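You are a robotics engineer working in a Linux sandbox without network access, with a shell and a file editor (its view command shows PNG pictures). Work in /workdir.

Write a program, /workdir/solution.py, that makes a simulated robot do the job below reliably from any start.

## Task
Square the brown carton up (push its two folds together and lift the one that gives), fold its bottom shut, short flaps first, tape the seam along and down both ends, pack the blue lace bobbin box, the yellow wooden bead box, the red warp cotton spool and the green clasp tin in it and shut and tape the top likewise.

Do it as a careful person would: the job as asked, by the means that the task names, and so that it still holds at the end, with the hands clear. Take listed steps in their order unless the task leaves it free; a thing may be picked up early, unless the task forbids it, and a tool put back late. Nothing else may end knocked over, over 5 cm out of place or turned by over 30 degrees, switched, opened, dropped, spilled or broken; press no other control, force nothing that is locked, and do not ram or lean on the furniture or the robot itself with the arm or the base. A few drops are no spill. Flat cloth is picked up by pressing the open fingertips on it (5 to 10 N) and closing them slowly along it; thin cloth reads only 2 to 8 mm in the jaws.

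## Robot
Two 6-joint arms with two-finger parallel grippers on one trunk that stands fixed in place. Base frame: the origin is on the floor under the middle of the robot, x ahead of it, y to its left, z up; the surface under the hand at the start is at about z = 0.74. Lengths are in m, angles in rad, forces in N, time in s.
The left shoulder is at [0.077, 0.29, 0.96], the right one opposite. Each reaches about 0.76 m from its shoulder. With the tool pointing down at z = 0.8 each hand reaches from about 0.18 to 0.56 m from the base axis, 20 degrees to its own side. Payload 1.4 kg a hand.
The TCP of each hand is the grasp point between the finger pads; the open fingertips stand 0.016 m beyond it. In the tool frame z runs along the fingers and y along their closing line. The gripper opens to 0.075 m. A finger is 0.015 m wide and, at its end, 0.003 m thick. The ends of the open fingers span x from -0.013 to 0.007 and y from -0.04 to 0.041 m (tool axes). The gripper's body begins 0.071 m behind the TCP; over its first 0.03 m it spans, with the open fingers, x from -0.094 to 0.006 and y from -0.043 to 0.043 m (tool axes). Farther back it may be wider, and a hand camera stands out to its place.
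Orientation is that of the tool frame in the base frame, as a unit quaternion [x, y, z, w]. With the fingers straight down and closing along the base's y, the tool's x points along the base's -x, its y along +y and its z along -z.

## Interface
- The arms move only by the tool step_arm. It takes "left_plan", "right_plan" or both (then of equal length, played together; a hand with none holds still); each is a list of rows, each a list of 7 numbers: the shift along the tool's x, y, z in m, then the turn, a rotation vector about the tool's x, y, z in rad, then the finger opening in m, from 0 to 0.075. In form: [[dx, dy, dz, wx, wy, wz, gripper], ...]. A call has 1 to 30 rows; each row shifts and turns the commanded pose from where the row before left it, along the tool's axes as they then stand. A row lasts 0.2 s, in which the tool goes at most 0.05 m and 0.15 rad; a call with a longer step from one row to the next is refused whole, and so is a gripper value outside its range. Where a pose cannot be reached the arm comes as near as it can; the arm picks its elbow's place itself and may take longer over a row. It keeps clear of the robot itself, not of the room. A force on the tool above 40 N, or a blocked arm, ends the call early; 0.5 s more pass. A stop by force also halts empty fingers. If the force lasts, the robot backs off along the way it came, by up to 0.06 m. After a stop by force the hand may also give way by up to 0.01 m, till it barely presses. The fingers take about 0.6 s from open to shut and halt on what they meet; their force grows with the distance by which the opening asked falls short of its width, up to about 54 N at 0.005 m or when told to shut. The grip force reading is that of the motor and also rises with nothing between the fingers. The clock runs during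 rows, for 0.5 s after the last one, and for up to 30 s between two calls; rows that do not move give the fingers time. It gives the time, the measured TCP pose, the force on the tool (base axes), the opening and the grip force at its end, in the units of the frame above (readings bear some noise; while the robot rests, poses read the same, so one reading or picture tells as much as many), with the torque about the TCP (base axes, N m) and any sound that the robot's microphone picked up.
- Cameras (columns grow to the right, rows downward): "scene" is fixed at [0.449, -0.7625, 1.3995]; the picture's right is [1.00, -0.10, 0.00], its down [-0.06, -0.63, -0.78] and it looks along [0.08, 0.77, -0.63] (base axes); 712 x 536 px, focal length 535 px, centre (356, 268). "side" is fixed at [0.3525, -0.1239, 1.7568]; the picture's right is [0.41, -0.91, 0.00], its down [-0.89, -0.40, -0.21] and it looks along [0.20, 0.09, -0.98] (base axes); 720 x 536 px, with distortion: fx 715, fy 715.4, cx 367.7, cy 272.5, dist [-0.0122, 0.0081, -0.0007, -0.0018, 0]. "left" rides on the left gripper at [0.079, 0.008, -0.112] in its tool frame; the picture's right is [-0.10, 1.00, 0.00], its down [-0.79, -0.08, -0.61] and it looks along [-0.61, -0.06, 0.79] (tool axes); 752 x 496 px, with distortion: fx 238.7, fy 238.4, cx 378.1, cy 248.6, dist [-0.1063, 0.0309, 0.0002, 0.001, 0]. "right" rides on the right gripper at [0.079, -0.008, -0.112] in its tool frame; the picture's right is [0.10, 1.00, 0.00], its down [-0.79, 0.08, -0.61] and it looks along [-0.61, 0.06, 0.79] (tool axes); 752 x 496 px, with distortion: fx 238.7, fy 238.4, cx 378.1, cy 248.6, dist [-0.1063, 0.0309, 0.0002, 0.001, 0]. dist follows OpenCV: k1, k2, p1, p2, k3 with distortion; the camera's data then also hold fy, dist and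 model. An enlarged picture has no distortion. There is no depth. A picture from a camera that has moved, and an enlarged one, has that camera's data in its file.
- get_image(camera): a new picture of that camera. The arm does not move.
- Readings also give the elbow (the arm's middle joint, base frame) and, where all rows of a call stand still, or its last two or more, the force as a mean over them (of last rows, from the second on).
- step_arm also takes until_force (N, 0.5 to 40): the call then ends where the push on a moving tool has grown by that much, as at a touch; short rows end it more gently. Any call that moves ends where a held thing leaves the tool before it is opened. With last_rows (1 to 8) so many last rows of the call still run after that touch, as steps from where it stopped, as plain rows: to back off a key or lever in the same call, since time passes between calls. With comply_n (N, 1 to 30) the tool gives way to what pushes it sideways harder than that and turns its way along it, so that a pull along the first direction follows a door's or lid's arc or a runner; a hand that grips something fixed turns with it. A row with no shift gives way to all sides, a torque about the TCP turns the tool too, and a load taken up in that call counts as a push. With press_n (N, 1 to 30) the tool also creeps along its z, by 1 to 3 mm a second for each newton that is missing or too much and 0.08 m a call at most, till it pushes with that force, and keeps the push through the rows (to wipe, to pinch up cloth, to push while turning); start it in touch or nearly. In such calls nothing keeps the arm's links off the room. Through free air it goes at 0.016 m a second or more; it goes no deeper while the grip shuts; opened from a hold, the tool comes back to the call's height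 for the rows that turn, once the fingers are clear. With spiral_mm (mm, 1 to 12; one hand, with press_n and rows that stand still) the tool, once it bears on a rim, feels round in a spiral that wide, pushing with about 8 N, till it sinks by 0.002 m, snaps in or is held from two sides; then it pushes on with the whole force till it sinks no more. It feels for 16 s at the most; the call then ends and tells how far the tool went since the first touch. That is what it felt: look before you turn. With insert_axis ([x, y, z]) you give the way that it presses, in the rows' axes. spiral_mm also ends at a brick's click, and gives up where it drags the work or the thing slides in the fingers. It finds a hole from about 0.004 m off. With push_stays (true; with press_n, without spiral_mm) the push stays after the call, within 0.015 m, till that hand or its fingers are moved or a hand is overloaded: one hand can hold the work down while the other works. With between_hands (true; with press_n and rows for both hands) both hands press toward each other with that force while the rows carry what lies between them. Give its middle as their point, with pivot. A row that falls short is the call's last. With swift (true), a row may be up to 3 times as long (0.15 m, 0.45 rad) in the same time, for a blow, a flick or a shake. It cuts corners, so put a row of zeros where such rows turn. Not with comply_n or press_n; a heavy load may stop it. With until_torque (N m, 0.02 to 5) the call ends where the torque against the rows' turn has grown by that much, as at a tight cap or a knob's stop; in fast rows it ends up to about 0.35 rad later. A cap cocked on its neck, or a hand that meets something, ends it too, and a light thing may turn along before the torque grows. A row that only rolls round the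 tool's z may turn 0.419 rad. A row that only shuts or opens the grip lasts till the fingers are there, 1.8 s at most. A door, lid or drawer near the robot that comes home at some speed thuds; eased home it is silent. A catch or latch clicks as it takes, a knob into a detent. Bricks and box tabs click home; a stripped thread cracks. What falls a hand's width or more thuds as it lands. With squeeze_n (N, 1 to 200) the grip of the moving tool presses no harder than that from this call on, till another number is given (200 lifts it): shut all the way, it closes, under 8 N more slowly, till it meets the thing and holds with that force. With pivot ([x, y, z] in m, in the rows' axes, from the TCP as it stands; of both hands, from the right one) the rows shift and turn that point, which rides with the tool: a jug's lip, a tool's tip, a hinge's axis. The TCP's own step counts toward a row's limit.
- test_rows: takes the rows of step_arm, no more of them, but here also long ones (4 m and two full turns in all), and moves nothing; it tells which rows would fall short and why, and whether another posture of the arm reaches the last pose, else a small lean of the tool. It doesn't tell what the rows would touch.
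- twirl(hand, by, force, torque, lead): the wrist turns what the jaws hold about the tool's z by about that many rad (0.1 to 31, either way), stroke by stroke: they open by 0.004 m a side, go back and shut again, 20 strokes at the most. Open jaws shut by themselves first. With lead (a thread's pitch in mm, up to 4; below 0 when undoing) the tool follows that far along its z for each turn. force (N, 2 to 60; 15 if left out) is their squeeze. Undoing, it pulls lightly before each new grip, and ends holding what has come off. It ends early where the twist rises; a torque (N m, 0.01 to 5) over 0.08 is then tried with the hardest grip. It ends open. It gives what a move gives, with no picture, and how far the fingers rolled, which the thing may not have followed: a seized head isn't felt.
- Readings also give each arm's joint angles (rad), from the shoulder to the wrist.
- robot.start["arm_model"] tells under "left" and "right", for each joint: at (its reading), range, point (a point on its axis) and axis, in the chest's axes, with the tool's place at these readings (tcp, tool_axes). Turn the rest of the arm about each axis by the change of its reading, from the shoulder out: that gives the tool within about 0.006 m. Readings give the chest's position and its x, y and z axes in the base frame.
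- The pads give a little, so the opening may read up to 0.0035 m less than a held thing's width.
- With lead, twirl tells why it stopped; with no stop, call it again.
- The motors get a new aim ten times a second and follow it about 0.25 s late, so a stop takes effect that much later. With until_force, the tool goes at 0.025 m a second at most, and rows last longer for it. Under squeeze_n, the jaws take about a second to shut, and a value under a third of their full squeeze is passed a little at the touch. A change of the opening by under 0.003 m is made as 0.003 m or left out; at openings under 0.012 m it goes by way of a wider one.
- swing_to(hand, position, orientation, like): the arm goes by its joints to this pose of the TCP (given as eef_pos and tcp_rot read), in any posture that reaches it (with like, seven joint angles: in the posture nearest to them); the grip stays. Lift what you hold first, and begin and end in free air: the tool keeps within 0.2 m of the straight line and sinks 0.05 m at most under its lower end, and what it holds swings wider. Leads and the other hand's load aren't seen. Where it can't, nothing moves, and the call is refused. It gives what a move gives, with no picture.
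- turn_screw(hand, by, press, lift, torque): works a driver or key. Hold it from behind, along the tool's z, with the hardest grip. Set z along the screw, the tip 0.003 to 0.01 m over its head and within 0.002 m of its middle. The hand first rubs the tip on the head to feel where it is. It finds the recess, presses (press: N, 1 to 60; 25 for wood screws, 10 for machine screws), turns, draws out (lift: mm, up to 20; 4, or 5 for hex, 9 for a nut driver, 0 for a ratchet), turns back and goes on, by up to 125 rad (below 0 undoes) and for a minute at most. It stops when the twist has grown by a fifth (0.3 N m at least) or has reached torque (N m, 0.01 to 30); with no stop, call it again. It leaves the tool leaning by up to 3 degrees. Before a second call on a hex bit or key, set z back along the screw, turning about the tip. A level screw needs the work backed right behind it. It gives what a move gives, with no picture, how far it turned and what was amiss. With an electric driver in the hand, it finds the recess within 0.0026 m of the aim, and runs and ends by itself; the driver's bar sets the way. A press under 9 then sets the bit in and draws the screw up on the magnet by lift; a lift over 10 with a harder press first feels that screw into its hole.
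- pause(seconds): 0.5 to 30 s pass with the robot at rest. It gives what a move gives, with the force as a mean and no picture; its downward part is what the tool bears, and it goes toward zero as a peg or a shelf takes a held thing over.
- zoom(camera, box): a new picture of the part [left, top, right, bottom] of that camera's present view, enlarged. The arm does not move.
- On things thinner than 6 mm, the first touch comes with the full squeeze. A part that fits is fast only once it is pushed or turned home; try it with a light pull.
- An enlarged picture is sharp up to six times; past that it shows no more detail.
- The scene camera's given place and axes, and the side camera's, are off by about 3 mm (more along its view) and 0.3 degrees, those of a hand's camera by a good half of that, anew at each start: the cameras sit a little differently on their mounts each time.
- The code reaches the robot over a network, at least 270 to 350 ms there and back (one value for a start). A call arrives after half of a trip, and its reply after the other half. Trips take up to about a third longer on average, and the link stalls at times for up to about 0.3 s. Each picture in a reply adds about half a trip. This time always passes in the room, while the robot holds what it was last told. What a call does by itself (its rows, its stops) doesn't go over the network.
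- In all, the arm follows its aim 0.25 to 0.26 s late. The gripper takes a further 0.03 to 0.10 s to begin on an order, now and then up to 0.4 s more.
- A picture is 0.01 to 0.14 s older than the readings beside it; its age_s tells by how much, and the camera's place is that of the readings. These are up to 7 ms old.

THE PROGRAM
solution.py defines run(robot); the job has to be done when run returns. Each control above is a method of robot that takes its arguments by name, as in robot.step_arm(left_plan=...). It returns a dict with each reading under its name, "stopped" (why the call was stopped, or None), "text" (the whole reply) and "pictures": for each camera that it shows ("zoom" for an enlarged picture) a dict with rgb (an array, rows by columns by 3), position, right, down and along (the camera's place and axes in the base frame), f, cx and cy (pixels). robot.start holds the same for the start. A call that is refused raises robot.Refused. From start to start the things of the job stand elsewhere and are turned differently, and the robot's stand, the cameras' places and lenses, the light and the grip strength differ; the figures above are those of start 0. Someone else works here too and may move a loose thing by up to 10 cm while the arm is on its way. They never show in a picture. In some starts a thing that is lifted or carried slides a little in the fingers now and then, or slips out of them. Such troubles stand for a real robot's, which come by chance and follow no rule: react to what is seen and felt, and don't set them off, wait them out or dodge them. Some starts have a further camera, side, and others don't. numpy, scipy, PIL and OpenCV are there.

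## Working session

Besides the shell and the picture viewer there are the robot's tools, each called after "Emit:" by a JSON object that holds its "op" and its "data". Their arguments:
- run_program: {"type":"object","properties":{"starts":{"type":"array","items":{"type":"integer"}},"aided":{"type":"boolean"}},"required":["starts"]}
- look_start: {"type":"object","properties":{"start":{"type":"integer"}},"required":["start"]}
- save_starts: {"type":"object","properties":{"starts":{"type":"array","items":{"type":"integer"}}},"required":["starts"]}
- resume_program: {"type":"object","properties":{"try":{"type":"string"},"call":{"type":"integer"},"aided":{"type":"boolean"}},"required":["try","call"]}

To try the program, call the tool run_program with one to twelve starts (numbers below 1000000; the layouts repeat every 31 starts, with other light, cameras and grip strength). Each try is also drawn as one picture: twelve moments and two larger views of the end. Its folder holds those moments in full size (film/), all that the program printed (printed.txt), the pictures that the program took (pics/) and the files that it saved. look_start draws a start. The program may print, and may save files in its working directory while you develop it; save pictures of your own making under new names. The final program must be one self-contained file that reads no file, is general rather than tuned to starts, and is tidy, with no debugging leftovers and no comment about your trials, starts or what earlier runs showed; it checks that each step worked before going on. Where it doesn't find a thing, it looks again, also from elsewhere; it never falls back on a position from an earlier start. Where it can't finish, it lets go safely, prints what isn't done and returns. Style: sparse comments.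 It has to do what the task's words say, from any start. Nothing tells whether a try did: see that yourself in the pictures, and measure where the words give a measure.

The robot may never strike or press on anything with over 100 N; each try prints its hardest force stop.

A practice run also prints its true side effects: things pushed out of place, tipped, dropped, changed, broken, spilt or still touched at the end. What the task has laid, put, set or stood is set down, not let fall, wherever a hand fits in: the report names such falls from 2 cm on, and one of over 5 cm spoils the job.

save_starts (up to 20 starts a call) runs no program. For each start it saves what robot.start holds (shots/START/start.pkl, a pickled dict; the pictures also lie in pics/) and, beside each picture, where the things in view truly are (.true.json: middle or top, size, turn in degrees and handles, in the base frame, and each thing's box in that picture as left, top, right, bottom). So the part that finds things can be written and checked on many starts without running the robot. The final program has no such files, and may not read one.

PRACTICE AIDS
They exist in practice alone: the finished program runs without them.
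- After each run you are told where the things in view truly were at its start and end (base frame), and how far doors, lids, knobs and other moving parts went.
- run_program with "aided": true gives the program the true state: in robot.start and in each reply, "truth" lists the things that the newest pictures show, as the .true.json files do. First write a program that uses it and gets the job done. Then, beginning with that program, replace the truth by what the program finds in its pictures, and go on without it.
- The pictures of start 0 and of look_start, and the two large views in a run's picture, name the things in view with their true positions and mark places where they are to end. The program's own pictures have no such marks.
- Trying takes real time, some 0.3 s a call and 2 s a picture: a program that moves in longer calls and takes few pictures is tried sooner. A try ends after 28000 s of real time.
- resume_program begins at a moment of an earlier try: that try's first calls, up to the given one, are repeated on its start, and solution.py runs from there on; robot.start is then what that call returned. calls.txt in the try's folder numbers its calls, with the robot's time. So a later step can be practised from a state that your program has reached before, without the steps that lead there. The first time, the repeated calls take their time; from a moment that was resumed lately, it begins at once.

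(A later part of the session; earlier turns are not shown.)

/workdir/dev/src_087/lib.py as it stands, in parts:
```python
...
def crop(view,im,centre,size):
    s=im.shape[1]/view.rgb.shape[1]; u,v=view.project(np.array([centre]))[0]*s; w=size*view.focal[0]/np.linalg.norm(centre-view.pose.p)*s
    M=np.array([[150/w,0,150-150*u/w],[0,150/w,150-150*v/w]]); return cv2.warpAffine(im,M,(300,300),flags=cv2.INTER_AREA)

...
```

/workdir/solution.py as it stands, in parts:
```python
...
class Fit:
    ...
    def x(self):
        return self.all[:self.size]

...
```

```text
Setback: the carton has moved
The carton is packed and taped.

start 148: the program ran to its end; ended at 1191 s after 604 calls; force stops 0; side effects: none; picture: runs/088_start148/film.png
truly, at the start (base frame, m): blue lace bobbin box middle [0.352, 0.221, 0.754], turned -176.0 degrees; brown carton inside top [0.35, -0.1, 0.813], turned -90.0 degrees; yellow wooden bead box middle [0.601, 0.135, 0.758], turned -154.0 degrees; red warp cotton spool middle [0.259, 0.109, 0.761], turned -59.0 degrees; green clasp tin middle [0.489, 0.201, 0.757], turned -168.0 degrees; brown carton left bottom flap middle [0.313, -0.07, 0.747], turned to 0.0 degrees (shut 90.0, open 0.0); brown carton front bottom flap middle [0.31, -0.1, 0.741], turned to 0.0 degrees (shut 90.0, open 0.0); brown carton left wall middle [0.395, -0.07, 0.747], turned to 2.0 degrees (shut 90.0, open 0.0); brown carton back bottom flap middle [0.309, -0.24, 0.75], turned to 0.0 degrees (shut 90.0, open 0.0); brown carton right bottom flap middle [0.313, -0.27, 0.744], turned to -0.0 degrees (shut 90.0, open 0.0); brown carton back wall middle [0.395, -0.24, 0.75], turned to 178.0 degrees (shut 90.0, open 0.0); brown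 carton left top flap middle [0.477, -0.07, 0.747], turned to 0.0 degrees (shut 90.0, open 0.0); brown carton front top flap middle [0.48, -0.1, 0.741], turned to 0.0 degrees (shut 90.0, open 0.0); brown carton right wall middle [0.395, -0.27, 0.744], turned to 2.0 degrees (shut 90.0, open 0.0); brown carton back top flap middle [0.48, -0.24, 0.75], turned to 0.0 degrees (shut 90.0, open 0.0); brown carton right top flap middle [0.477, -0.27, 0.744], turned to -0.0 degrees (shut 90.0, open 0.0)
truly, at the end (base frame, m): brown carton middle [0.48, -0.095, 0.791], turned -43.0 degrees; brown carton back top flap middle [0.408, -0.175, 0.841], turned to 90.2 degrees (shut 90.0, open 0.0); brown carton back wall middle [0.384, -0.201, 0.791], turned to 91.0 degrees (shut 90.0, open 0.0); brown carton right top flap middle [0.48, -0.193, 0.838], turned to 90.0 degrees (shut 90.0, open 0.0); brown carton left top flap middle [0.384, -0.102, 0.838], turned to 90.0 degrees (shut 90.0, open 0.0); brown carton left wall middle [0.358, -0.078, 0.791], turned to 89.0 degrees (shut 90.0, open 0.0); brown carton front top flap middle [0.456, -0.121, 0.841], turned to 90.3 degrees (shut 90.0, open 0.0); brown carton right wall middle [0.506, -0.217, 0.791], turned to 89.0 degrees (shut 90.0, open 0.0); red tape gun middle [0.416, -0.49, 0.769], turned 10.0 degrees; carton leaflet middle [0.764, -0.17, 0.873], turned -90.0 degrees
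truly, parts that move: brown carton left bottom flap turns from 90 (shut) to 0 (open) degrees: 0 at the start, 0 to 160 on the way, 89.7 at the end; brown carton front bottom flap turns from 90 (shut) to 0 (open) degrees: 0 at the start, 0 to 90.5 on the way, 90 at the end; brown carton left wall turns from 90 (shut) to 0 (open) degrees: 2 at the start, 2 to 135 on the way, 89 at the end; brown carton back bottom flap turns from 90 (shut) to 0 (open) degrees: 0 at the start, -29.9 to 90.4 on the way, 90 at the end; brown carton right bottom flap turns from 90 (shut) to 0 (open) degrees: -0 at the start, -0 to 158.9 on the way, 89.7 at the end; brown carton back wall turns from 90 (shut) to 0 (open) degrees: 178 at the start, 45 to 178 on the way, 91 at the end; brown carton left top flap turns from 90 (shut) to 0 (open) degrees: 0 at the start, -104.9 to 141.3 on the way, 90 at the end; brown carton front top flap turns from 90 (shut) to 0 (open) degrees: 0 at the start, -3.3 to 90.3 on the way, 90.3 at the end
Setback: the carton has moved
The carton is packed and taped.

start 149: the program ran to its end; ended at 1293 s after 698 calls; force stops 0; side effects: none; picture: runs/088_start149/film.png
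truly, at the start (base frame, m): brown carton middle [0.405, -0.062, 0.741], turned -79.0 degrees; blue lace bobbin box middle [0.415, 0.271, 0.754], turned 134.0 degrees; brown carton inside top [0.361, -0.07, 0.813], turned -79.0 degrees; yellow wooden bead box middle [0.578, 0.128, 0.758], turned -104.0 degrees; red warp cotton spool middle [0.393, 0.162, 0.761], turned -52.0 degrees; green clasp tin middle [0.563, 0.233, 0.757], turned -91.0 degrees; brown carton front bottom flap middle [0.321, -0.078, 0.741], turned to 0.0 degrees (shut 90.0, open 0.0); brown carton left bottom flap middle [0.318, -0.047, 0.747], turned to 0.0 degrees (shut 90.0, open 0.0); brown carton back bottom flap middle [0.347, -0.215, 0.75], turned to 0.0 degrees (shut 90.0, open 0.0); brown carton right bottom flap middle [0.356, -0.244, 0.744], turned to -0.0 degrees (shut 90.0, open 0.0); brown carton left wall middle [0.399, -0.032, 0.747], turned to 2.0 degrees (shut 90.0, open 0.0); brown carton back wall middle [0.431, -0.199, 0.75], turned to 178.0 degrees (shut 90.0, open 0.0); brown carton right wall middle [0.437, -0.229, 0.744], turned to 2.0 degrees (shut 90.0, open 0.0); brown carton front top flap middle [0.488, -0.045, 0.741], turned to 0.0 degrees (shut 90.0, open 0.0); brown carton left top flap middle [0.479, -0.016, 0.747], turned to 0.0 degrees (shut 90.0, open 0.0); brown carton back top flap middle [0.515, -0.183, 0.75], turned to 0.0 degrees (shut 90.0, open 0.0)
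truly, at the end (base frame, m): brown carton middle [0.476, -0.092, 0.791], turned -44.0 degrees; brown carton back top flap middle [0.403, -0.171, 0.841], turned to 90.2 degrees (shut 90.0, open 0.0); brown carton back wall middle [0.378, -0.196, 0.791], turned to 90.9 degrees (shut 90.0, open 0.0); brown carton right top flap middle [0.474, -0.19, 0.838], turned to 90.0 degrees (shut 90.0, open 0.0); brown carton left top flap middle [0.38, -0.098, 0.838], turned to 90.0 degrees (shut 90.0, open 0.0); brown carton front top flap middle [0.451, -0.117, 0.841], turned to 90.3 degrees (shut 90.0, open 0.0); brown carton right wall middle [0.5, -0.215, 0.791], turned to 89.1 degrees (shut 90.0, open 0.0); brown carton left wall middle [0.354, -0.074, 0.791], turned to 89.1 degrees (shut 90.0, open 0.0); red tape gun middle [0.522, -0.457, 0.769], turned 9.0 degrees; door lever middle [0.189, 0.522, 1.021], turned to -0.0 degrees (shut 0.0, open 40.0)
truly, parts that move: brown carton front bottom flap turns from 90 (shut) to 0 (open) degrees: 0 at the start, 0 to 90.5 on the way, 90 at the end; brown carton left bottom flap turns from 90 (shut) to 0 (open) degrees: 0 at the start, 0 to 159.8 on the way, 89.8 at the end; brown carton back bottom flap turns from 90 (shut) to 0 (open) degrees: 0 at the start, -31.1 to 90.5 on the way, 90 at the end; brown carton right bottom flap turns from 90 (shut) to 0 (open) degrees: -0 at the start, -0 to 159.9 on the way, 89.7 at the end; brown carton left wall turns from 90 (shut) to 0 (open) degrees: 2 at the start, 2 to 135 on the way, 89.1 at the end; brown carton back wall turns from 90 (shut) to 0 (open) degrees: 178 at the start, 45 to 178 on the way, 90.9 at the end; brown carton right wall turns from 90 (shut) to 0 (open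) degrees: 2 at the start, 2 to 135 on the way, 89.1 at the end; brown carton front top flap turns from 90 (shut) to 0 (open) degrees: 0 at the start, -4.8 to 90.3 on the way, 90.3 at the end
Setback: the yellow wooden bead box slipped from the fingers
Setback: the carton has moved
Setback: the green clasp tin slipped from the fingers
Setback: the tape gun has slid in the fingers
Setback: the gun has moved
Setback: the gun has moved
The carton is packed and taped.

start 150: the program ran to its end; ended at 1212 s after 651 calls; force stops 0; side effects: none; picture: runs/088_start150/film.png
truly, at the start (base frame, m): brown carton middle [0.404, -0.074, 0.741], turned -21.0 degrees; blue lace bobbin box middle [0.339, 0.318, 0.754], turned 39.0 degrees; brown carton inside top [0.388, -0.115, 0.813], turned -21.0 degrees; yellow wooden bead box middle [0.508, 0.252, 0.758], turned 67.0 degrees; red warp cotton spool middle [0.462, 0.133, 0.761], turned 41.0 degrees; green clasp tin middle [0.601, 0.251, 0.757], turned 48.0 degrees; brown carton left bottom flap middle [0.346, -0.139, 0.747], turned to 0.0 degrees (shut 90.0, open 0.0); brown carton front bottom flap middle [0.373, -0.153, 0.741], turned to 0.0 degrees (shut 90.0, open 0.0); brown carton left wall middle [0.376, -0.063, 0.747], turned to 2.0 degrees (shut 90.0, open 0.0); brown carton left top flap middle [0.406, 0.013, 0.747], turned to 0.0 degrees (shut 90.0, open 0.0); brown carton front top flap middle [0.435, 0.006, 0.741], turned to 0.0 degrees (shut 90.0, open 0.0); brown carton back bottom flap middle [0.503, -0.205, 0.75], turned to 0.0 degrees (shut 90.0, open 0.0); brown carton back wall middle [0.534, -0.125, 0.75], turned to 178.0 degrees (shut 90.0, open 0.0); brown carton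 right bottom flap middle [0.532, -0.212, 0.744], turned to -0.0 degrees (shut 90.0, open 0.0); brown carton back top flap middle [0.566, -0.046, 0.75], turned to 0.0 degrees (shut 90.0, open 0.0); red tape gun middle [0.486, -0.405, 0.769], turned 33.0 degrees
truly, at the end (base frame, m): brown carton middle [0.476, -0.095, 0.791], turned -40.0 degrees; brown carton back top flap middle [0.409, -0.179, 0.841], turned to 90.2 degrees (shut 90.0, open 0.0); brown carton back wall middle [0.386, -0.206, 0.791], turned to 91.1 degrees (shut 90.0, open 0.0); brown carton right top flap middle [0.481, -0.194, 0.838], turned to 90.0 degrees (shut 90.0, open 0.0); brown carton left top flap middle [0.381, -0.108, 0.838], turned to 90.0 degrees (shut 90.0, open 0.0); brown carton front top flap middle [0.453, -0.122, 0.841], turned to 90.3 degrees (shut 90.0, open 0.0); brown carton right wall middle [0.509, -0.216, 0.791], turned to 88.9 degrees (shut 90.0, open 0.0); brown carton left wall middle [0.353, -0.086, 0.791], turned to 88.9 degrees (shut 90.0, open 0.0); red tape gun middle [0.489, -0.407, 0.769], turned 34.0 degrees; door lever middle [0.139, 0.572, 1.021], turned to -0.0 degrees (shut 0.0, open 40.0)
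truly, parts that move: brown carton left bottom flap turns from 90 (shut) to 0 (open) degrees: 0 at the start, 0 to 158.2 on the way, 89.8 at the end; brown carton front bottom flap turns from 90 (shut) to 0 (open) degrees: 0 at the start, 0 to 90.5 on the way, 90 at the end; brown carton left wall turns from 90 (shut) to 0 (open) degrees: 2 at the start, 2 to 135 on the way, 88.9 at the end; brown carton left top flap turns from 90 (shut) to 0 (open) degrees: 0 at the start, -89.9 to 141.2 on the way, 90 at the end; brown carton front top flap turns from 90 (shut) to 0 (open) degrees: 0 at the start, -1.4 to 90.3 on the way, 90.3 at the end; brown carton back bottom flap turns from 90 (shut) to 0 (open) degrees: 0 at the start, -30.9 to 90.5 on the way, 90 at the end; brown carton back wall turns from 90 (shut) to 0 (open) degrees: 178 at the start, 45 to 178 on the way, 91.1 at the end; brown carton right bottom flap turns from 90 (shut) to 0 (open) degrees: -0 at the start, -0.1 to 158.8 on the way, 89.7 at the end
Setback: the blue lace bobbin box slipped from the fingers
Setback: the carton has moved
Setback: a long flap stays up
The carton is packed and taped.

start 152: the program ran to its end; ended at 1007 s after 529 calls; force stops 0; side effects: none; picture: runs/088_start152/film.png
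truly, at the start (base frame, m): brown carton middle [0.491, -0.046, 0.741], turned -80.0 degrees; blue lace bobbin box middle [0.377, 0.17, 0.754], turned -75.0 degrees; brown carton inside top [0.447, -0.054, 0.813], turned -80.0 degrees; yellow wooden bead box middle [0.61, 0.326, 0.758], turned -130.0 degrees; red warp cotton spool middle [0.459, 0.118, 0.761], turned 93.0 degrees; green clasp tin middle [0.378, 0.304, 0.757], turned 79.0 degrees; door lever middle [0.189, 0.622, 1.021], turned to -0.0 degrees (shut 0.0, open 40.0); brown carton front bottom flap middle [0.407, -0.061, 0.741], turned to 0.0 degrees (shut 90.0, open 0.0); brown carton left bottom flap middle [0.405, -0.03, 0.747], turned to 0.0 degrees (shut 90.0, open 0.0); brown carton back bottom flap middle [0.43, -0.198, 0.75], turned to 0.0 degrees (shut 90.0, open 0.0); brown carton right bottom flap middle [0.439, -0.228, 0.744], turned to -0.0 degrees (shut 90.0, open 0.0); brown carton left wall middle [0.486, -0.017, 0.747], turned to 2.0 degrees (shut 90.0, open 0.0); brown carton back wall middle [0.515, -0.184, 0.75], turned to 178.0 degrees (shut 90.0, open 0.0); brown carton right wall middle [0.52, -0.214, 0.744], turned to 2.0 degrees (shut 90.0, open 0.0); brown carton left top flap middle [0.567, -0.003, 0.747], turned to 0.0 degrees (shut 90.0, open 0.0); brown carton front top flap middle [0.575, -0.032, 0.741], turned to 0.0 degrees (shut 90.0, open 0.0)
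truly, at the end (base frame, m): brown carton middle [0.466, -0.103, 0.791], turned -36.0 degrees; brown carton back top flap middle [0.405, -0.191, 0.841], turned to 90.2 degrees (shut 90.0, open 0.0); brown carton back wall middle [0.384, -0.22, 0.791], turned to 90.8 degrees (shut 90.0, open 0.0); brown carton right top flap middle [0.478, -0.2, 0.838], turned to 90.0 degrees (shut 90.0, open 0.0); brown carton left top flap middle [0.372, -0.122, 0.838], turned to 90.0 degrees (shut 90.0, open 0.0); brown carton front top flap middle [0.445, -0.131, 0.841], turned to 90.3 degrees (shut 90.0, open 0.0); brown carton left wall middle [0.342, -0.102, 0.791], turned to 89.2 degrees (shut 90.0, open 0.0); brown carton right wall middle [0.507, -0.221, 0.791], turned to 89.2 degrees (shut 90.0, open 0.0); red tape gun middle [0.515, -0.423, 0.769], turned -10.0 degrees
truly, parts that move: door lever turns from 0 (shut) to 40 (open) degrees: -0 at the start, -0 to -0 on the way, -0 at the end; brown carton front bottom flap turns from 90 (shut) to 0 (open) degrees: 0 at the start, 0 to 90.5 on the way, 90.1 at the end; brown carton left bottom flap turns from 90 (shut) to 0 (open) degrees: 0 at the start, 0 to 157.7 on the way, 89.8 at the end; brown carton back bottom flap turns from 90 (shut) to 0 (open) degrees: 0 at the start, -29.5 to 90.4 on the way, 90 at the end; brown carton right bottom flap turns from 90 (shut) to 0 (open) degrees: -0 at the start, -0 to 159 on the way, 89.7 at the end; brown carton left wall turns from 90 (shut) to 0 (open) degrees: 2 at the start, 2 to 135 on the way, 89.2 at the end; brown carton back wall turns from 90 (shut) to 0 (open) degrees: 178 at the start, 45 to 178 on the way, 90.8 at the end; brown carton right wall turns from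 90 (shut) to 0 (open) degrees: 2 at the start, 2 to 135 on the way, 89.2 at the end
The carton is packed and taped.

start 153: the program ran to its end; ended at 1126 s after 616 calls; force stops 0; side effects: none; picture: runs/088_start153/film.png
truly, at the start (base frame, m): brown carton middle [0.438, -0.043, 0.741], turned 15.0 degrees; blue lace bobbin box middle [0.343, 0.195, 0.754], turned -113.0 degrees; brown carton inside top [0.449, -0.086, 0.813], turned 15.0 degrees; yellow wooden bead box middle [0.448, 0.241, 0.758], turned 31.0 degrees; red warp cotton spool middle [0.564, 0.251, 0.761], turned -72.0 degrees; green clasp tin middle [0.417, 0.348, 0.757], turned 96.0 degrees; brown carton left wall middle [0.409, -0.051, 0.747], turned to 2.0 degrees (shut 90.0, open 0.0); brown carton left top flap middle [0.388, 0.029, 0.747], turned to 0.0 degrees (shut 90.0, open 0.0); brown carton left bottom flap middle [0.43, -0.13, 0.747], turned to 0.0 degrees (shut 90.0, open 0.0); brown carton front top flap middle [0.416, 0.04, 0.741], turned to 0.0 degrees (shut 90.0, open 0.0); brown carton front bottom flap middle [0.46, -0.126, 0.741], turned to 0.0 degrees (shut 90.0, open 0.0); brown carton back top flap middle [0.551, 0.076, 0.75], turned to 0.0 degrees (shut 90.0, open 0.0); brown carton back wall middle [0.573, -0.007, 0.75], turned to 178.0 degrees (shut 90.0, open 0.0); brown carton back bottom flap middle [0.595, -0.089, 0.75], turned to 0.0 degrees (shut 90.0, open 0.0); brown carton right bottom flap middle [0.623, -0.078, 0.744], turned to -0.0 degrees (shut 90.0, open 0.0)
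truly, at the end (base frame, m): brown carton middle [0.473, -0.095, 0.791], turned -42.0 degrees; brown carton back top flap middle [0.402, -0.176, 0.841], turned to 90.2 degrees (shut 90.0, open 0.0); brown carton back wall middle [0.379, -0.202, 0.791], turned to 91.3 degrees (shut 90.0, open 0.0); brown carton right top flap middle [0.474, -0.194, 0.838], turned to 90.0 degrees (shut 90.0, open 0.0); brown carton left top flap middle [0.377, -0.103, 0.838], turned to 90.0 degrees (shut 90.0, open 0.0); brown carton left wall middle [0.351, -0.08, 0.791], turned to 88.7 degrees (shut 90.0, open 0.0); brown carton front top flap middle [0.449, -0.121, 0.841], turned to 90.3 degrees (shut 90.0, open 0.0); brown carton right wall middle [0.501, -0.217, 0.791], turned to 88.7 degrees (shut 90.0, open 0.0); red tape gun middle [0.542, -0.383, 0.769], turned 11.0 degrees
truly, parts that move: brown carton left wall turns from 90 (shut) to 0 (open) degrees: 2 at the start, 2 to 135 on the way, 88.7 at the end; brown carton left top flap turns from 90 (shut) to 0 (open) degrees: 0 at the start, -91.2 to 141.2 on the way, 90 at the end; brown carton left bottom flap turns from 90 (shut) to 0 (open) degrees: 0 at the start, 0 to 158.9 on the way, 89.7 at the end; brown carton front top flap turns from 90 (shut) to 0 (open) degrees: 0 at the start, -1.6 to 90.4 on the way, 90.3 at the end; brown carton front bottom flap turns from 90 (shut) to 0 (open) degrees: 0 at the start, 0 to 90.5 on the way, 90 at the end; brown carton back top flap turns from 90 (shut) to 0 (open) degrees: 0 at the start, -0.1 to 90.3 on the way, 90.2 at the end; brown carton back wall turns from 90 (shut) to 0 (open) degrees: 178 at the start, 45 to 178 on the way, 91.3 at the end; brown carton back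 bottom flap turns from 90 (shut) to 0 (open) degrees: 0 at the start, -31 to 90.4 on the way, 90 at the end
Setback: the green clasp tin has moved
The carton is packed and taped.

start 158: the program ran to its end; ended at 1826 s after 896 calls; force stops 8, the hardest at 53 N; side effects: none; picture: runs/088_start158/film.png
truly, at the start (base frame, m): brown carton middle [0.487, -0.059, 0.741], turned -75.0 degrees; blue lace bobbin box middle [0.412, 0.129, 0.754], turned -137.0 degrees; brown carton inside top [0.444, -0.07, 0.813], turned -75.0 degrees; yellow wooden bead box middle [0.701, 0.038, 0.758], turned 40.0 degrees; red warp cotton spool middle [0.557, 0.111, 0.761], turned -31.0 degrees; green clasp tin middle [0.503, 0.245, 0.757], turned -32.0 degrees; brown carton front bottom flap middle [0.404, -0.081, 0.741], turned to 0.0 degrees (shut 90.0, open 0.0); brown carton back bottom flap middle [0.44, -0.216, 0.75], turned to 0.0 degrees (shut 90.0, open 0.0); brown carton left bottom flap middle [0.4, -0.051, 0.747], turned to 0.0 degrees (shut 90.0, open 0.0); brown carton right bottom flap middle [0.452, -0.244, 0.744], turned to -0.0 degrees (shut 90.0, open 0.0); brown carton back wall middle [0.523, -0.194, 0.75], turned to 178.0 degrees (shut 90.0, open 0.0); brown carton left wall middle [0.479, -0.029, 0.747], turned to 2.0 degrees (shut 90.0, open 0.0); brown carton right wall middle [0.531, -0.223, 0.744], turned to 2.0 degrees (shut 90.0, open 0.0); brown carton front top flap middle [0.569, -0.036, 0.741], turned to 0.0 degrees (shut 90.0, open 0.0); brown carton left top flap middle [0.558, -0.008, 0.747], turned to 0.0 degrees (shut 90.0, open 0.0); brown carton back top flap middle [0.606, -0.172, 0.75], turned to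 0.0 degrees (shut 90.0, open 0.0)
truly, at the end (base frame, m): brown carton middle [0.462, -0.098, 0.791], turned -48.0 degrees; blue lace bobbin box middle [0.415, -0.087, 0.76], turned -45.0 degrees; brown carton inside top [0.409, -0.145, 0.747], turned -48.0 degrees; yellow wooden bead box middle [0.361, -0.114, 0.764], turned 131.0 degrees; red warp cotton spool middle [0.409, -0.16, 0.765], turned -135.0 degrees; green clasp tin middle [0.449, -0.189, 0.764], turned 73.0 degrees; brown carton back top flap middle [0.359, -0.198, 0.877], turned to -1.2 degrees (shut 90.0, open 0.0); brown carton left top flap middle [0.32, -0.047, 0.83], turned to -103.8 degrees (shut 90.0, open 0.0); brown carton front top flap middle [0.463, -0.097, 0.877], turned to -1.1 degrees (shut 90.0, open 0.0); brown carton back wall middle [0.36, -0.197, 0.792], turned to 92.7 degrees (shut 90.0, open 0.0); brown carton left wall middle [0.344, -0.071, 0.792], turned to 87.3 degrees (shut 90.0, open 0.0); brown carton right top flap middle [0.503, -0.248, 0.83], turned to -103.7 degrees (shut 90.0, open 0.0); brown carton back bottom flap middle [0.386, -0.174, 0.742], turned to 89.9 degrees (shut 90.0, open 0.0); brown carton right wall middle [0.478, -0.223, 0.792], turned to 87.3 degrees (shut 90.0, open 0.0); brown carton left bottom flap middle [0.368, -0.097, 0.745], turned to 89.7 degrees (shut 90.0, open 0.0); brown carton right bottom flap middle [0.454, -0.198, 0.745], turned to 89.7 degrees (shut 90.0, open 0.0)
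truly, parts that move: brown carton front bottom flap turns from 90 (shut) to 0 (open) degrees: 0 at the start, 0 to 90.5 on the way, 89.9 at the end; brown carton back bottom flap turns from 90 (shut) to 0 (open) degrees: 0 at the start, -30.1 to 90.4 on the way, 89.9 at the end; brown carton left bottom flap turns from 90 (shut) to 0 (open) degrees: 0 at the start, 0 to 158.3 on the way, 89.7 at the end; brown carton right bottom flap turns from 90 (shut) to 0 (open) degrees: -0 at the start, -0 to 158.6 on the way, 89.7 at the end; brown carton back wall turns from 90 (shut) to 0 (open) degrees: 178 at the start, 45 to 178 on the way, 92.7 at the end; brown carton left wall turns from 90 (shut) to 0 (open) degrees: 2 at the start, 2 to 135 on the way, 87.3 at the end; brown carton right wall turns from 90 (shut) to 0 (open) degrees: 2 at the start, 2 to 135 on the way, 87.3 at the end; brown carton front top flap turns from 90 (shut) to 0 (open) degrees: 0 at the start, -7.1 to 3.4 on the way, -1.1 at the end
Setback: the carton has moved
Setback: a short flap stays up
Setback: an arm was stopped: stopped in row 18 (left hand): the force on the tool passed its limit at 48 N (the readings are from after the stop); the commanded pose is now the measured one
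Setback: a short flap stays up
Setback: an arm was stopped: stopped in row 18 (left hand): the force on the tool passed its limit at 52 N (the readings are from after the stop); the commanded pose is now the measured one
Setback: an arm was stopped: stopped in row 18 (left hand): the force on the tool passed its limit at 53 N (the readings are from after the stop); the commanded pose is now the measured one
Setback: an arm was stopped: stopped in row 18 (left hand): the force on the tool passed its limit at 42 N (the readings are from after the stop); the commanded pose is now the measured one
Setback: an arm was stopped: stopped in row 18 (left hand): the force on the tool passed its limit at 48 N (the readings are from after the stop); the commanded pose is now the measured one
Setback: an arm was stopped: stopped in row 18 (left hand): the force on the tool passed its limit at 49 N (the readings are from after the stop); the commanded pose is now the measured one
Setback: an arm was stopped: stopped in row 18 (left hand): the force on the tool passed its limit at 44 N (the readings are from after the stop); the commanded pose is now the measured one
Setback: a short flap stays up
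Setback: an arm was stopped: stopped in row 18 (left hand): the force on the tool passed its limit at 50 N (the readings are from after the stop); the commanded pose is now the measured one
Setback: a short flap stays up
Not done (a short flap stays up): fold the top shut; tape the top; put the tape gun back
```

```bash
cd /workdir; cat src/h_fold.py; python3 - <<'E'
import glob,os
from PIL import Image, ImageDraw
num=lambda f:int(os.path.basename(f).split('_')[0])
rows=[]
for s,lo,n in (127,500,14),(158,470,14):
    fs=[f for f in sorted(glob.glob(f'runs/088_start{s}/pics/*_scene.png'),key=num) if lo<num(f)][:n]
    rows.append((s,fs))
W=Image.new('RGB',(7*260,4*215)); y=0
for s,fs in rows:
    for i,f in enumerate(fs):
        im=Image.open(f).convert('RGB').crop((130,150,560,505)).resize((260,215)); ImageDraw.Draw(im).text((4,4),f'{s} {num(f)}',fill='yellow')
        W.paste(im,((i%7)*260,y+(i//7)*215))
    y+=430
W.save('/tmp/t1.png')
E
```

```text
# ---------------------------------------------------------------- folding the flaps

def taping_place(A):
    """Near the robot, but with the end that the left hand presses on well inside the table's edge."""
    places = [on_table((0.425 + d, -0.145 + 0.7 * d, rad(46 + 75 * d))) for d in np.linspace(0, 0.04, 5)]
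    return max(places, key=lambda place: min(A.inland(place((0, 0.075, 0)))[0], 0.04))


def short_pose(box, hand, angle, gap=0.003, push=0.0, arm=0.043, opening=0.065):
    """The inner fingertip behind a short flap at that angle; the outer finger hangs outside the end wall."""
    s = -SIDE[hand]
    R = frame((np.tan(rad(30)), -s * np.tan(rad(20)), -1), -heading(rad(-10 * s)))
    flap = Pose((0, s * 0.1015, -0.003), rot((1, 0, 0), s * rad(angle)))
    tip = flap((0.015, s * gap, arm))
    pose = box * Pose(tip + s * R[:, 1] * opening / 2, R).back(TIP)
    return leaning(hand, pose, (box * flap).R @ (0, -s * push, 0), box(tip))


def spread(A):
    """Bends both short flaps outward, out of the way of the packing hand."""
    at = lambda h, *a, **k: short_pose(A.carton.pose, h, *a, **k)
    bend = lambda h, a, f: leaning(h, at(h, a, -0.003, -f, 0.052), -SIDE[h] * 3 * np.sin(rad(-a)) ** 2 * A.carton.pose.R[:, 1])
    approach(A, {h: 0.065 for h in HANDS}, **{h: at(h, 0, -0.028, arm=0.095) for h in HANDS})
    plan = (0, 0), (-10, 2.2), (-20, 3.5), (-35, 3.2), (-50, 3), (-70, 3), (-90, 3), (-60, 2), (-90, 3)
    A.move(*[[at(h, 0, -0.028, arm=0.052)] + [bend(h, a, f) for a, f in plan] for h in HANDS], step=0.012, rest=4)
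    A.move(*[[at(h, a, -0.003, arm=0.052) for a in (-70, -45)] + [at(h, -20, -0.01, arm=0.095)] for h in HANDS], step=0.02)
    A.carton.upper[2:] = rad(-40)


def fold_short(A, most):
    """Creases each short flap against its end wall, and with both in the fingers brings the carton to the taping place."""
    box, goal = A.carton.pose, A.carton.resting(A.taping, 0)
    at = lambda h, *a, **k: short_pose(box, h, *a, **k)
    pinch = 0.043 * np.sin(rad(most)) + 0.0042
    shut = lambda h, place: short_pose(place, h, most, 0.0015, opening=pinch)
    plan = (0, 0), (10, 2.5), (20, 4.2), (30, 3.8), (45, 3.5), (60, 3.2), (75, 3.2), (90, 3.3), (115, 3.5)
    against = [max(0, f * np.cos(rad(a))) for a, f in plan]
    if A.carton.upper[2:].min() < rad(-20):
        approach(A, {h: 0.065 for h in HANDS}, **{h: at(h, 0, 0.088, arm=0.02) for h in HANDS})
        A.move(*[[at(h, 0, 0.03, 1, 0.025), at(h, 0, push=2.5), at(h, 20, push=3.5), at(h, 35, push=3.5)] for h in HANDS], step=0.012)
        A.move(at('left', 0, 0.03), [at('right', 0, 0.03), at('right', 0, 0.03, arm=-0.012)], step=0.02)
        A.carton.upper[2:] = 0
    else:
        approach(A, {h: 0.065 for h in HANDS}, left=at('left', 0, 0.03), right=at('right', 0, 0.03, arm=-0.012))
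    A.move([at('left', a, push=f) for a, f in plan], [at('right', 0, push=f, arm=-0.012) for f in against], step=0.01)
    A.move(shut('left', box), at('right', 0, 0.02), grip={'left': pinch}, step=0.02, rest=3, squeeze_n=10, loose=True)
    A.move([leaning('left', shut('left', box), -f * box.R[:, 1]) for f in against], [at('right', a, push=f) for a, f in plan],
           step=0.01, loose=True)
    A.move(right=shut('right', box), grip={'right': pinch}, step=0.02, rest=3, squeeze_n=10, loose=True)
    A.carton, A.carton.upper[2:] = goal, rad(90)
    A.move(*[[shut(h, box.toward(goal.pose, k / 4)) for k in range(5)] for h in HANDS], step=0.01, rest=8, loose=True)
    box = goal.pose
    A.move(*[[at(h, a) for a in (115, 90, 70)] + [at(h, 70).back(0.05)] for h in HANDS], grip={h: 0.065 for h in HANDS},
           step=0.02, squeeze_n=200)


def long_pose(box, hand, angle, gap=0.004, push=0.0, arm=0.053, aside=0.0):
    """The shut fingertips behind a long flap at that angle: the left hand has the far flap, the right hand the near one."""
    s = -SIDE[hand]
    inward, across, roll = rad({'left': (40, -55, 160), 'right': (40, 20, 75)}[hand])
    flap = Pose((s * 0.0715, 0, 0), rot((0, 1, 0), -s * rad(angle)))
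    pose = box * tip_pose(flap((s * gap, 0.02, arm)), (-s * np.tan(inward), np.tan(across), -1), heading(roll))
    return leaning(hand, pose, (box * flap).R @ (-s * push, 0, 0) - s * aside * box.R[:, 0])


def fold_long(A):
    box = A.carton.pose
    at = lambda h, *a, **k: long_pose(box, h, *a, **k)
    plan = (0, 0), (10, 3.5), (20, 6), (30, 5.5), (45, 5), (60, 4.5), (75, 4.5), (90, 7)
    against = [f * np.cos(rad(a)) for a, f in plan]
    brace = lambda f: at('left', 0, push=f, arm=-0.006)
    approach(A, {h: 0 for h in HANDS}, left=at('left', 0, 0.03, arm=0), right=at('right', 0, 0.03))
    A.move([brace(f) for f in against[:2]], [at('right', a, push=f) for a, f in plan[:2]], step=0.01)
    # The flap can catch on the corner of a short one, and then needs a firmer push.
    for force, free in (6, 0.1305), (10, 0.12), (14, 0):
        A.move(brace(force), at('right', 25, push=force), step=0.01, rest=1)
        span = (A.read('left')((0, 0, TIP)) - A.read('right')((0, 0, TIP))) @ box.R[:, 0]
        log('   span', force, round(span, 4))
        if span < free:
            break
    A.move([brace(f) for f in against[3:]], [at('right', a, push=f) for a, f in plan[3:]], step=0.01)
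    A.move([at('left', 0, 0.02, arm=0), at('left', 0, 0.02)], at('right', 90, push=9, arm=0.045), step=0.02)
    A.move([at('left', a, push=f) for a, f in plan], [at('right', 90, push=9, arm=0.045, aside=0.6 * f) for f in against], step=0.01)
    A.pause(2)
    log('   long tips', [box.inv()(A.read(h)((0, 0, TIP))) for h in HANDS])
    A.move(*[[at(h, a) for a in (90, 65, 40)] + [at(h, 30, 0.03)] for h in HANDS], step=0.015)
    A.carton.upper[:2] = rad(51)
    A.doubts = A.carton.variants([0, 1], 0)
```

View /tmp/t1.png

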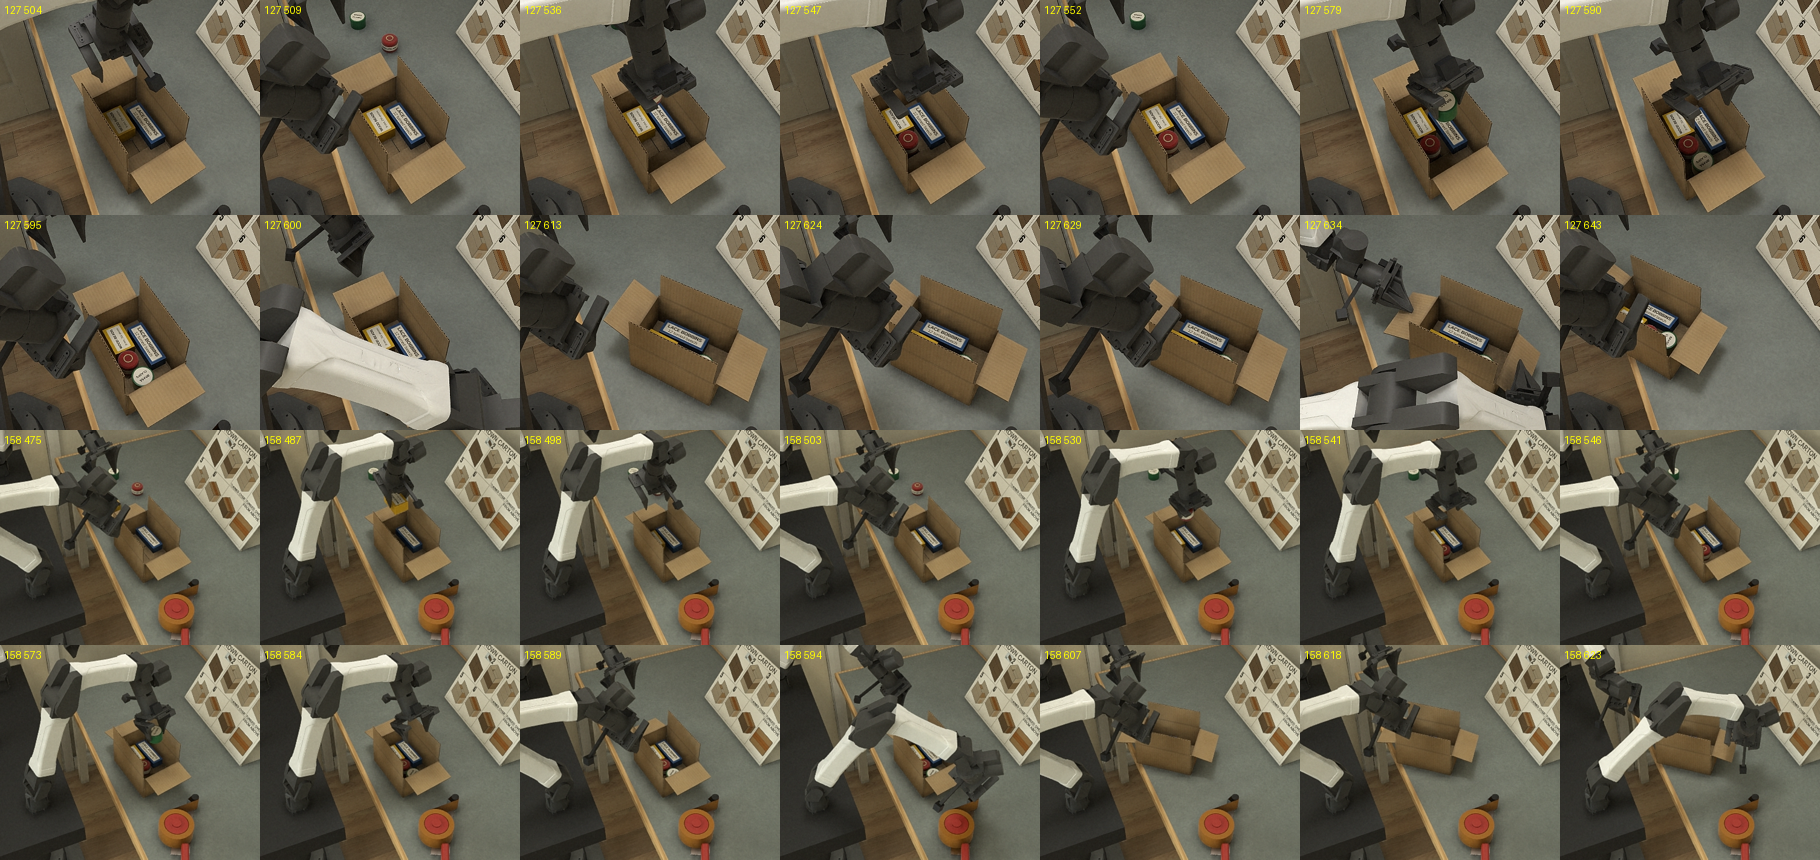

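```bash
cd /workdir; grep -n -A42 "^def bring(" src/[a-l]_*.py | cut -d- -f2- | cut -c1-170; for d in runs/088_* runs/08[2-5]_*; do echo $d $(stat -c %y $d/solution.py $d/film.png $d/pics/000_scene.png 2>/dev/null| cut -c12-19) $(tail -1 $d/calls.txt | cut -c1-16); done; python3 - <<'E'
import glob,os
from PIL import Image, ImageDraw
num=lambda f:int(os.path.basename(f).split('_')[0])
W=Image.new('RGB',(7*260,4*215)); y=0
for s,hi in (127,505),(158,476):
    fs=[f for f in sorted(glob.glob(f'runs/088_start{s}/pics/*_scene.png'),key=num) if num(f)<hi][-14:]
    for i,f in enumerate(fs):
        im=Image.open(f).convert('RGB').crop((130,150,560,505)).resize((260,215)); ImageDraw.Draw(im).text((4,4),f'{s} {num(f)}',fill='yellow')
        W.paste(im,((i%7)*260,y+(i//7)*215))
    y+=430
W.save('/tmp/t1.png')
E
```

```text
src/j_turn.py:87:def bring(A, place, distance=0.025, degrees=8):
88-    """Sees to it that the opened carton stands at the place."""
89-    aim = numbers(place)
90-    for again in range(4):
91-        inspect(A)
92-        if A.carton.place.near(place, distance, degrees):
93-            return
94-        miss = numbers(A.carton.place) - numbers(place)
95-        aim -= bool(again) * np.clip(miss, (-0.01, -0.01, -0.08), (0.01, 0.01, 0.08))
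96-        carry(A, on_table(aim))
97-    raise Trouble('the carton does not come to its place')
98-
99-
100-def upend(A):
101-    for _ in range(4):
102-        inspect(A)
103-        if abs(A.carton.tilt) < 0.5:
104-            return
105-        if A.carton.place.near(TURNING, 0.07, 20):
106-            stand_up(A)
107-        else:
108-            carry(A, TURNING)
109-    raise Trouble('the carton does not stand up')
110-
111-
112-def change_ends(A):
113-    A.carton.upper = rad([87, 87, 95, 95])
114-    A.carton = A.carton.other_end()
115-
116-
117-def turn_over(A):
118-    for _ in range(8):
119-        inspect(A)
120-        if abs(A.carton.tilt) < 0.5:
121-            return
122-        carry(A, TURNING, A.carton.place.near(TURNING, 0.05, 8))
123-    raise Trouble('the carton does not turn over')
runs/088_start127 09:47:53 00:00:00 00:00:00 1031 1961.6 s sw
runs/088_start131 09:47:55 00:00:00 00:00:00 733 1454.6 s ste
runs/088_start134 09:48:31 00:00:00 00:00:00 685 1301.2 s ste
runs/088_start140 09:47:54 00:00:00 00:00:00 604 1190.6 s ste
runs/088_start145 09:49:11 00:00:00 00:00:00 524 1010.6 s ste
runs/088_start147 09:47:54 00:00:00 00:00:00 570 1086.8 s ste
runs/088_start148 09:49:11 00:00:00 00:00:00 604 1190.9 s ste
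runs/088_start149 09:48:30 00:00:00 00:00:00 698 1292.7 s ste
runs/088_start150 09:49:10 00:00:00 00:00:00 651 1212.2 s ste
runs/088_start152 09:49:06 00:00:00 00:00:00 529 1006.4 s ste
runs/088_start153 09:48:28 00:00:00 00:00:00 616 1125.8 s ste
runs/088_start158 09:48:31 00:00:00 00:00:00 896 1825.6 s swi
runs/082_start104 06:33:45 00:00:00 00:00:00 62 158.9 s get_i
runs/082_start106 06:33:45 00:00:00 00:00:00 86 240.7 s get_i
runs/082_start3 06:33:45 00:00:00 00:00:00 81 228.8 s swing
runs/082_start35 06:33:45 00:00:00 00:00:00 70 186.8 s get_i
runs/083_start106 06:44:00 00:00:00 00:00:00 202 528.0 s get_
runs/083_start3 06:44:00 00:00:00 00:00:00 213 605.1 s get_
runs/083_start34 06:44:01 00:00:00 00:00:00 62 168.6 s swing
runs/084_start109 07:05:28 00:00:00 364 653.2 s zoom
runs/085_start44 07:23:40 00:00:00 00:00:00 53 140.9 s get_i
runs/085_start7 07:23:47 00:00:00 00:00:00 53 142.2 s get_i
```

View /tmp/t1.png

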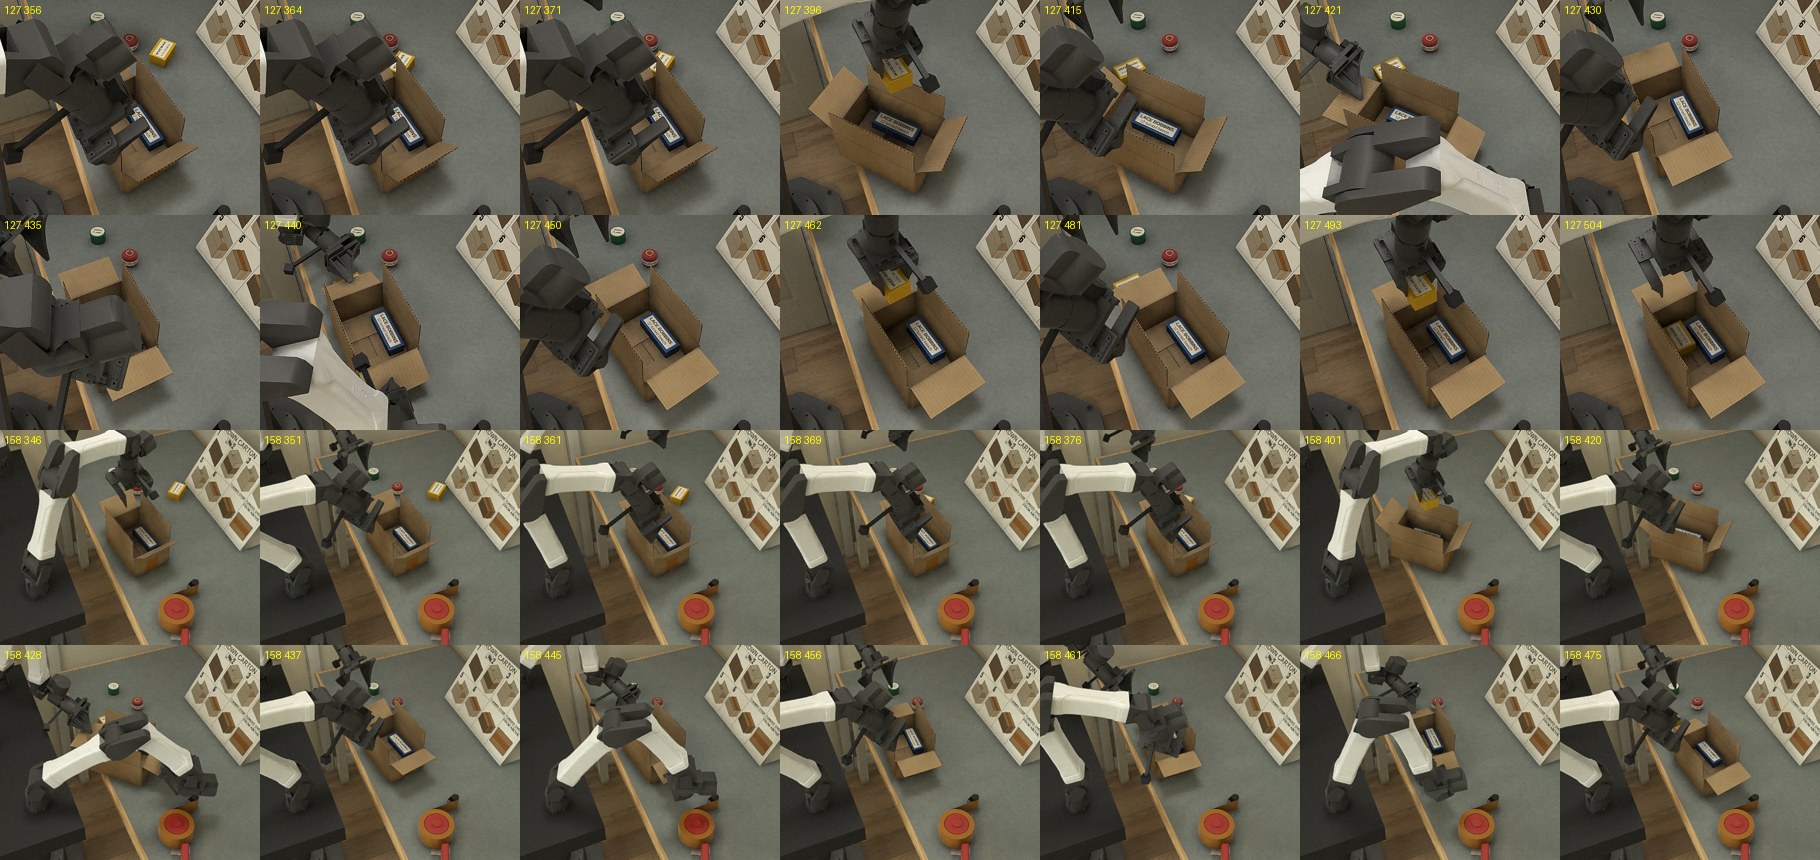

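```bash
cd /workdir; python3 - <<'E'
import glob,os,numpy as np
from PIL import Image, ImageDraw
num=lambda f:int(os.path.basename(f).split('_')[0])
S=[131,134,140,145,147,148,149,150,152,153]
w,h=290,200
W=Image.new('RGB',(6*w,len(S)*h))
for r,s in enumerate(S):
    fs=sorted(glob.glob(f'runs/088_start{s}/pics/*.png'),key=num)
    checks=[]
    for i,f in enumerate(fs):
        if f.endswith('_left.png') and i>0 and num(f)-num(fs[i-1])>18 and fs[i+1].endswith('_right.png'):
            near=[x for x in fs[i+2:] if x.endswith('_right.png')][0]
            if num(near)-num(f)<8: checks.append((f,near))
    bottom=[c for c in checks if num(c[0])<0.55*num(fs[-1])][-1]; top=checks[-1]
    def score(f,box):
        im=np.array(Image.open(f).convert('RGB')).astype(float)[box]
        r_,g,b=im[...,0],im[...,1],im[...,2]
        return ((g>1.35*r_)&(g>1.1*b)&(g>20)).sum()
    groups=[i for i,f in enumerate(fs) if f.endswith('_right.png') and fs[i-1].endswith('_left.png') and num(f)-num(fs[i-1])==1 and num(bottom[0])<num(f)<num(top[0])]
    held=[i for i in groups if score(fs[i],np.s_[170:260,340:420])>900]
    k=[i for i in groups if i>held[-1]]
    scene=[x for x in fs[k[0]:k[0]+3] if 'side' in x] or [x for x in fs[k[0]:k[0]+3] if 'scene' in x]
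    for c,f in enumerate([*bottom,fs[k[0]],scene[0],*top]):
        im=Image.open(f).convert('RGB')
        im=im.crop((150,130,600,440)) if 'scene' in f or 'side' in f else im.crop((180,0,580,276))
        im=im.resize((w,h)); ImageDraw.Draw(im).text((4,4),f'{s} '+os.path.basename(f),fill='yellow')
        W.paste(im,(c*w,r*h))
W.save('/tmp/t1.png')
fs=[f for f in sorted(glob.glob('runs/088_start127/pics/*.png'),key=num) if 365<num(f)<397 and ('left' in f or 'right' in f)]
W=Image.new('RGB',(4*450,2*297))
for i,f in enumerate(fs[:8]):
    im=Image.open(f).convert('RGB').resize((450,297)); ImageDraw.Draw(im).text((4,4),os.path.basename(f),fill='yellow'); W.paste(im,((i%4)*450,(i//4)*297))
W.save('/tmp/t2.png')
E
cmp solution.py runs/088_start153/solution.py && echo "same as tested"
```

```text
same as tested
```

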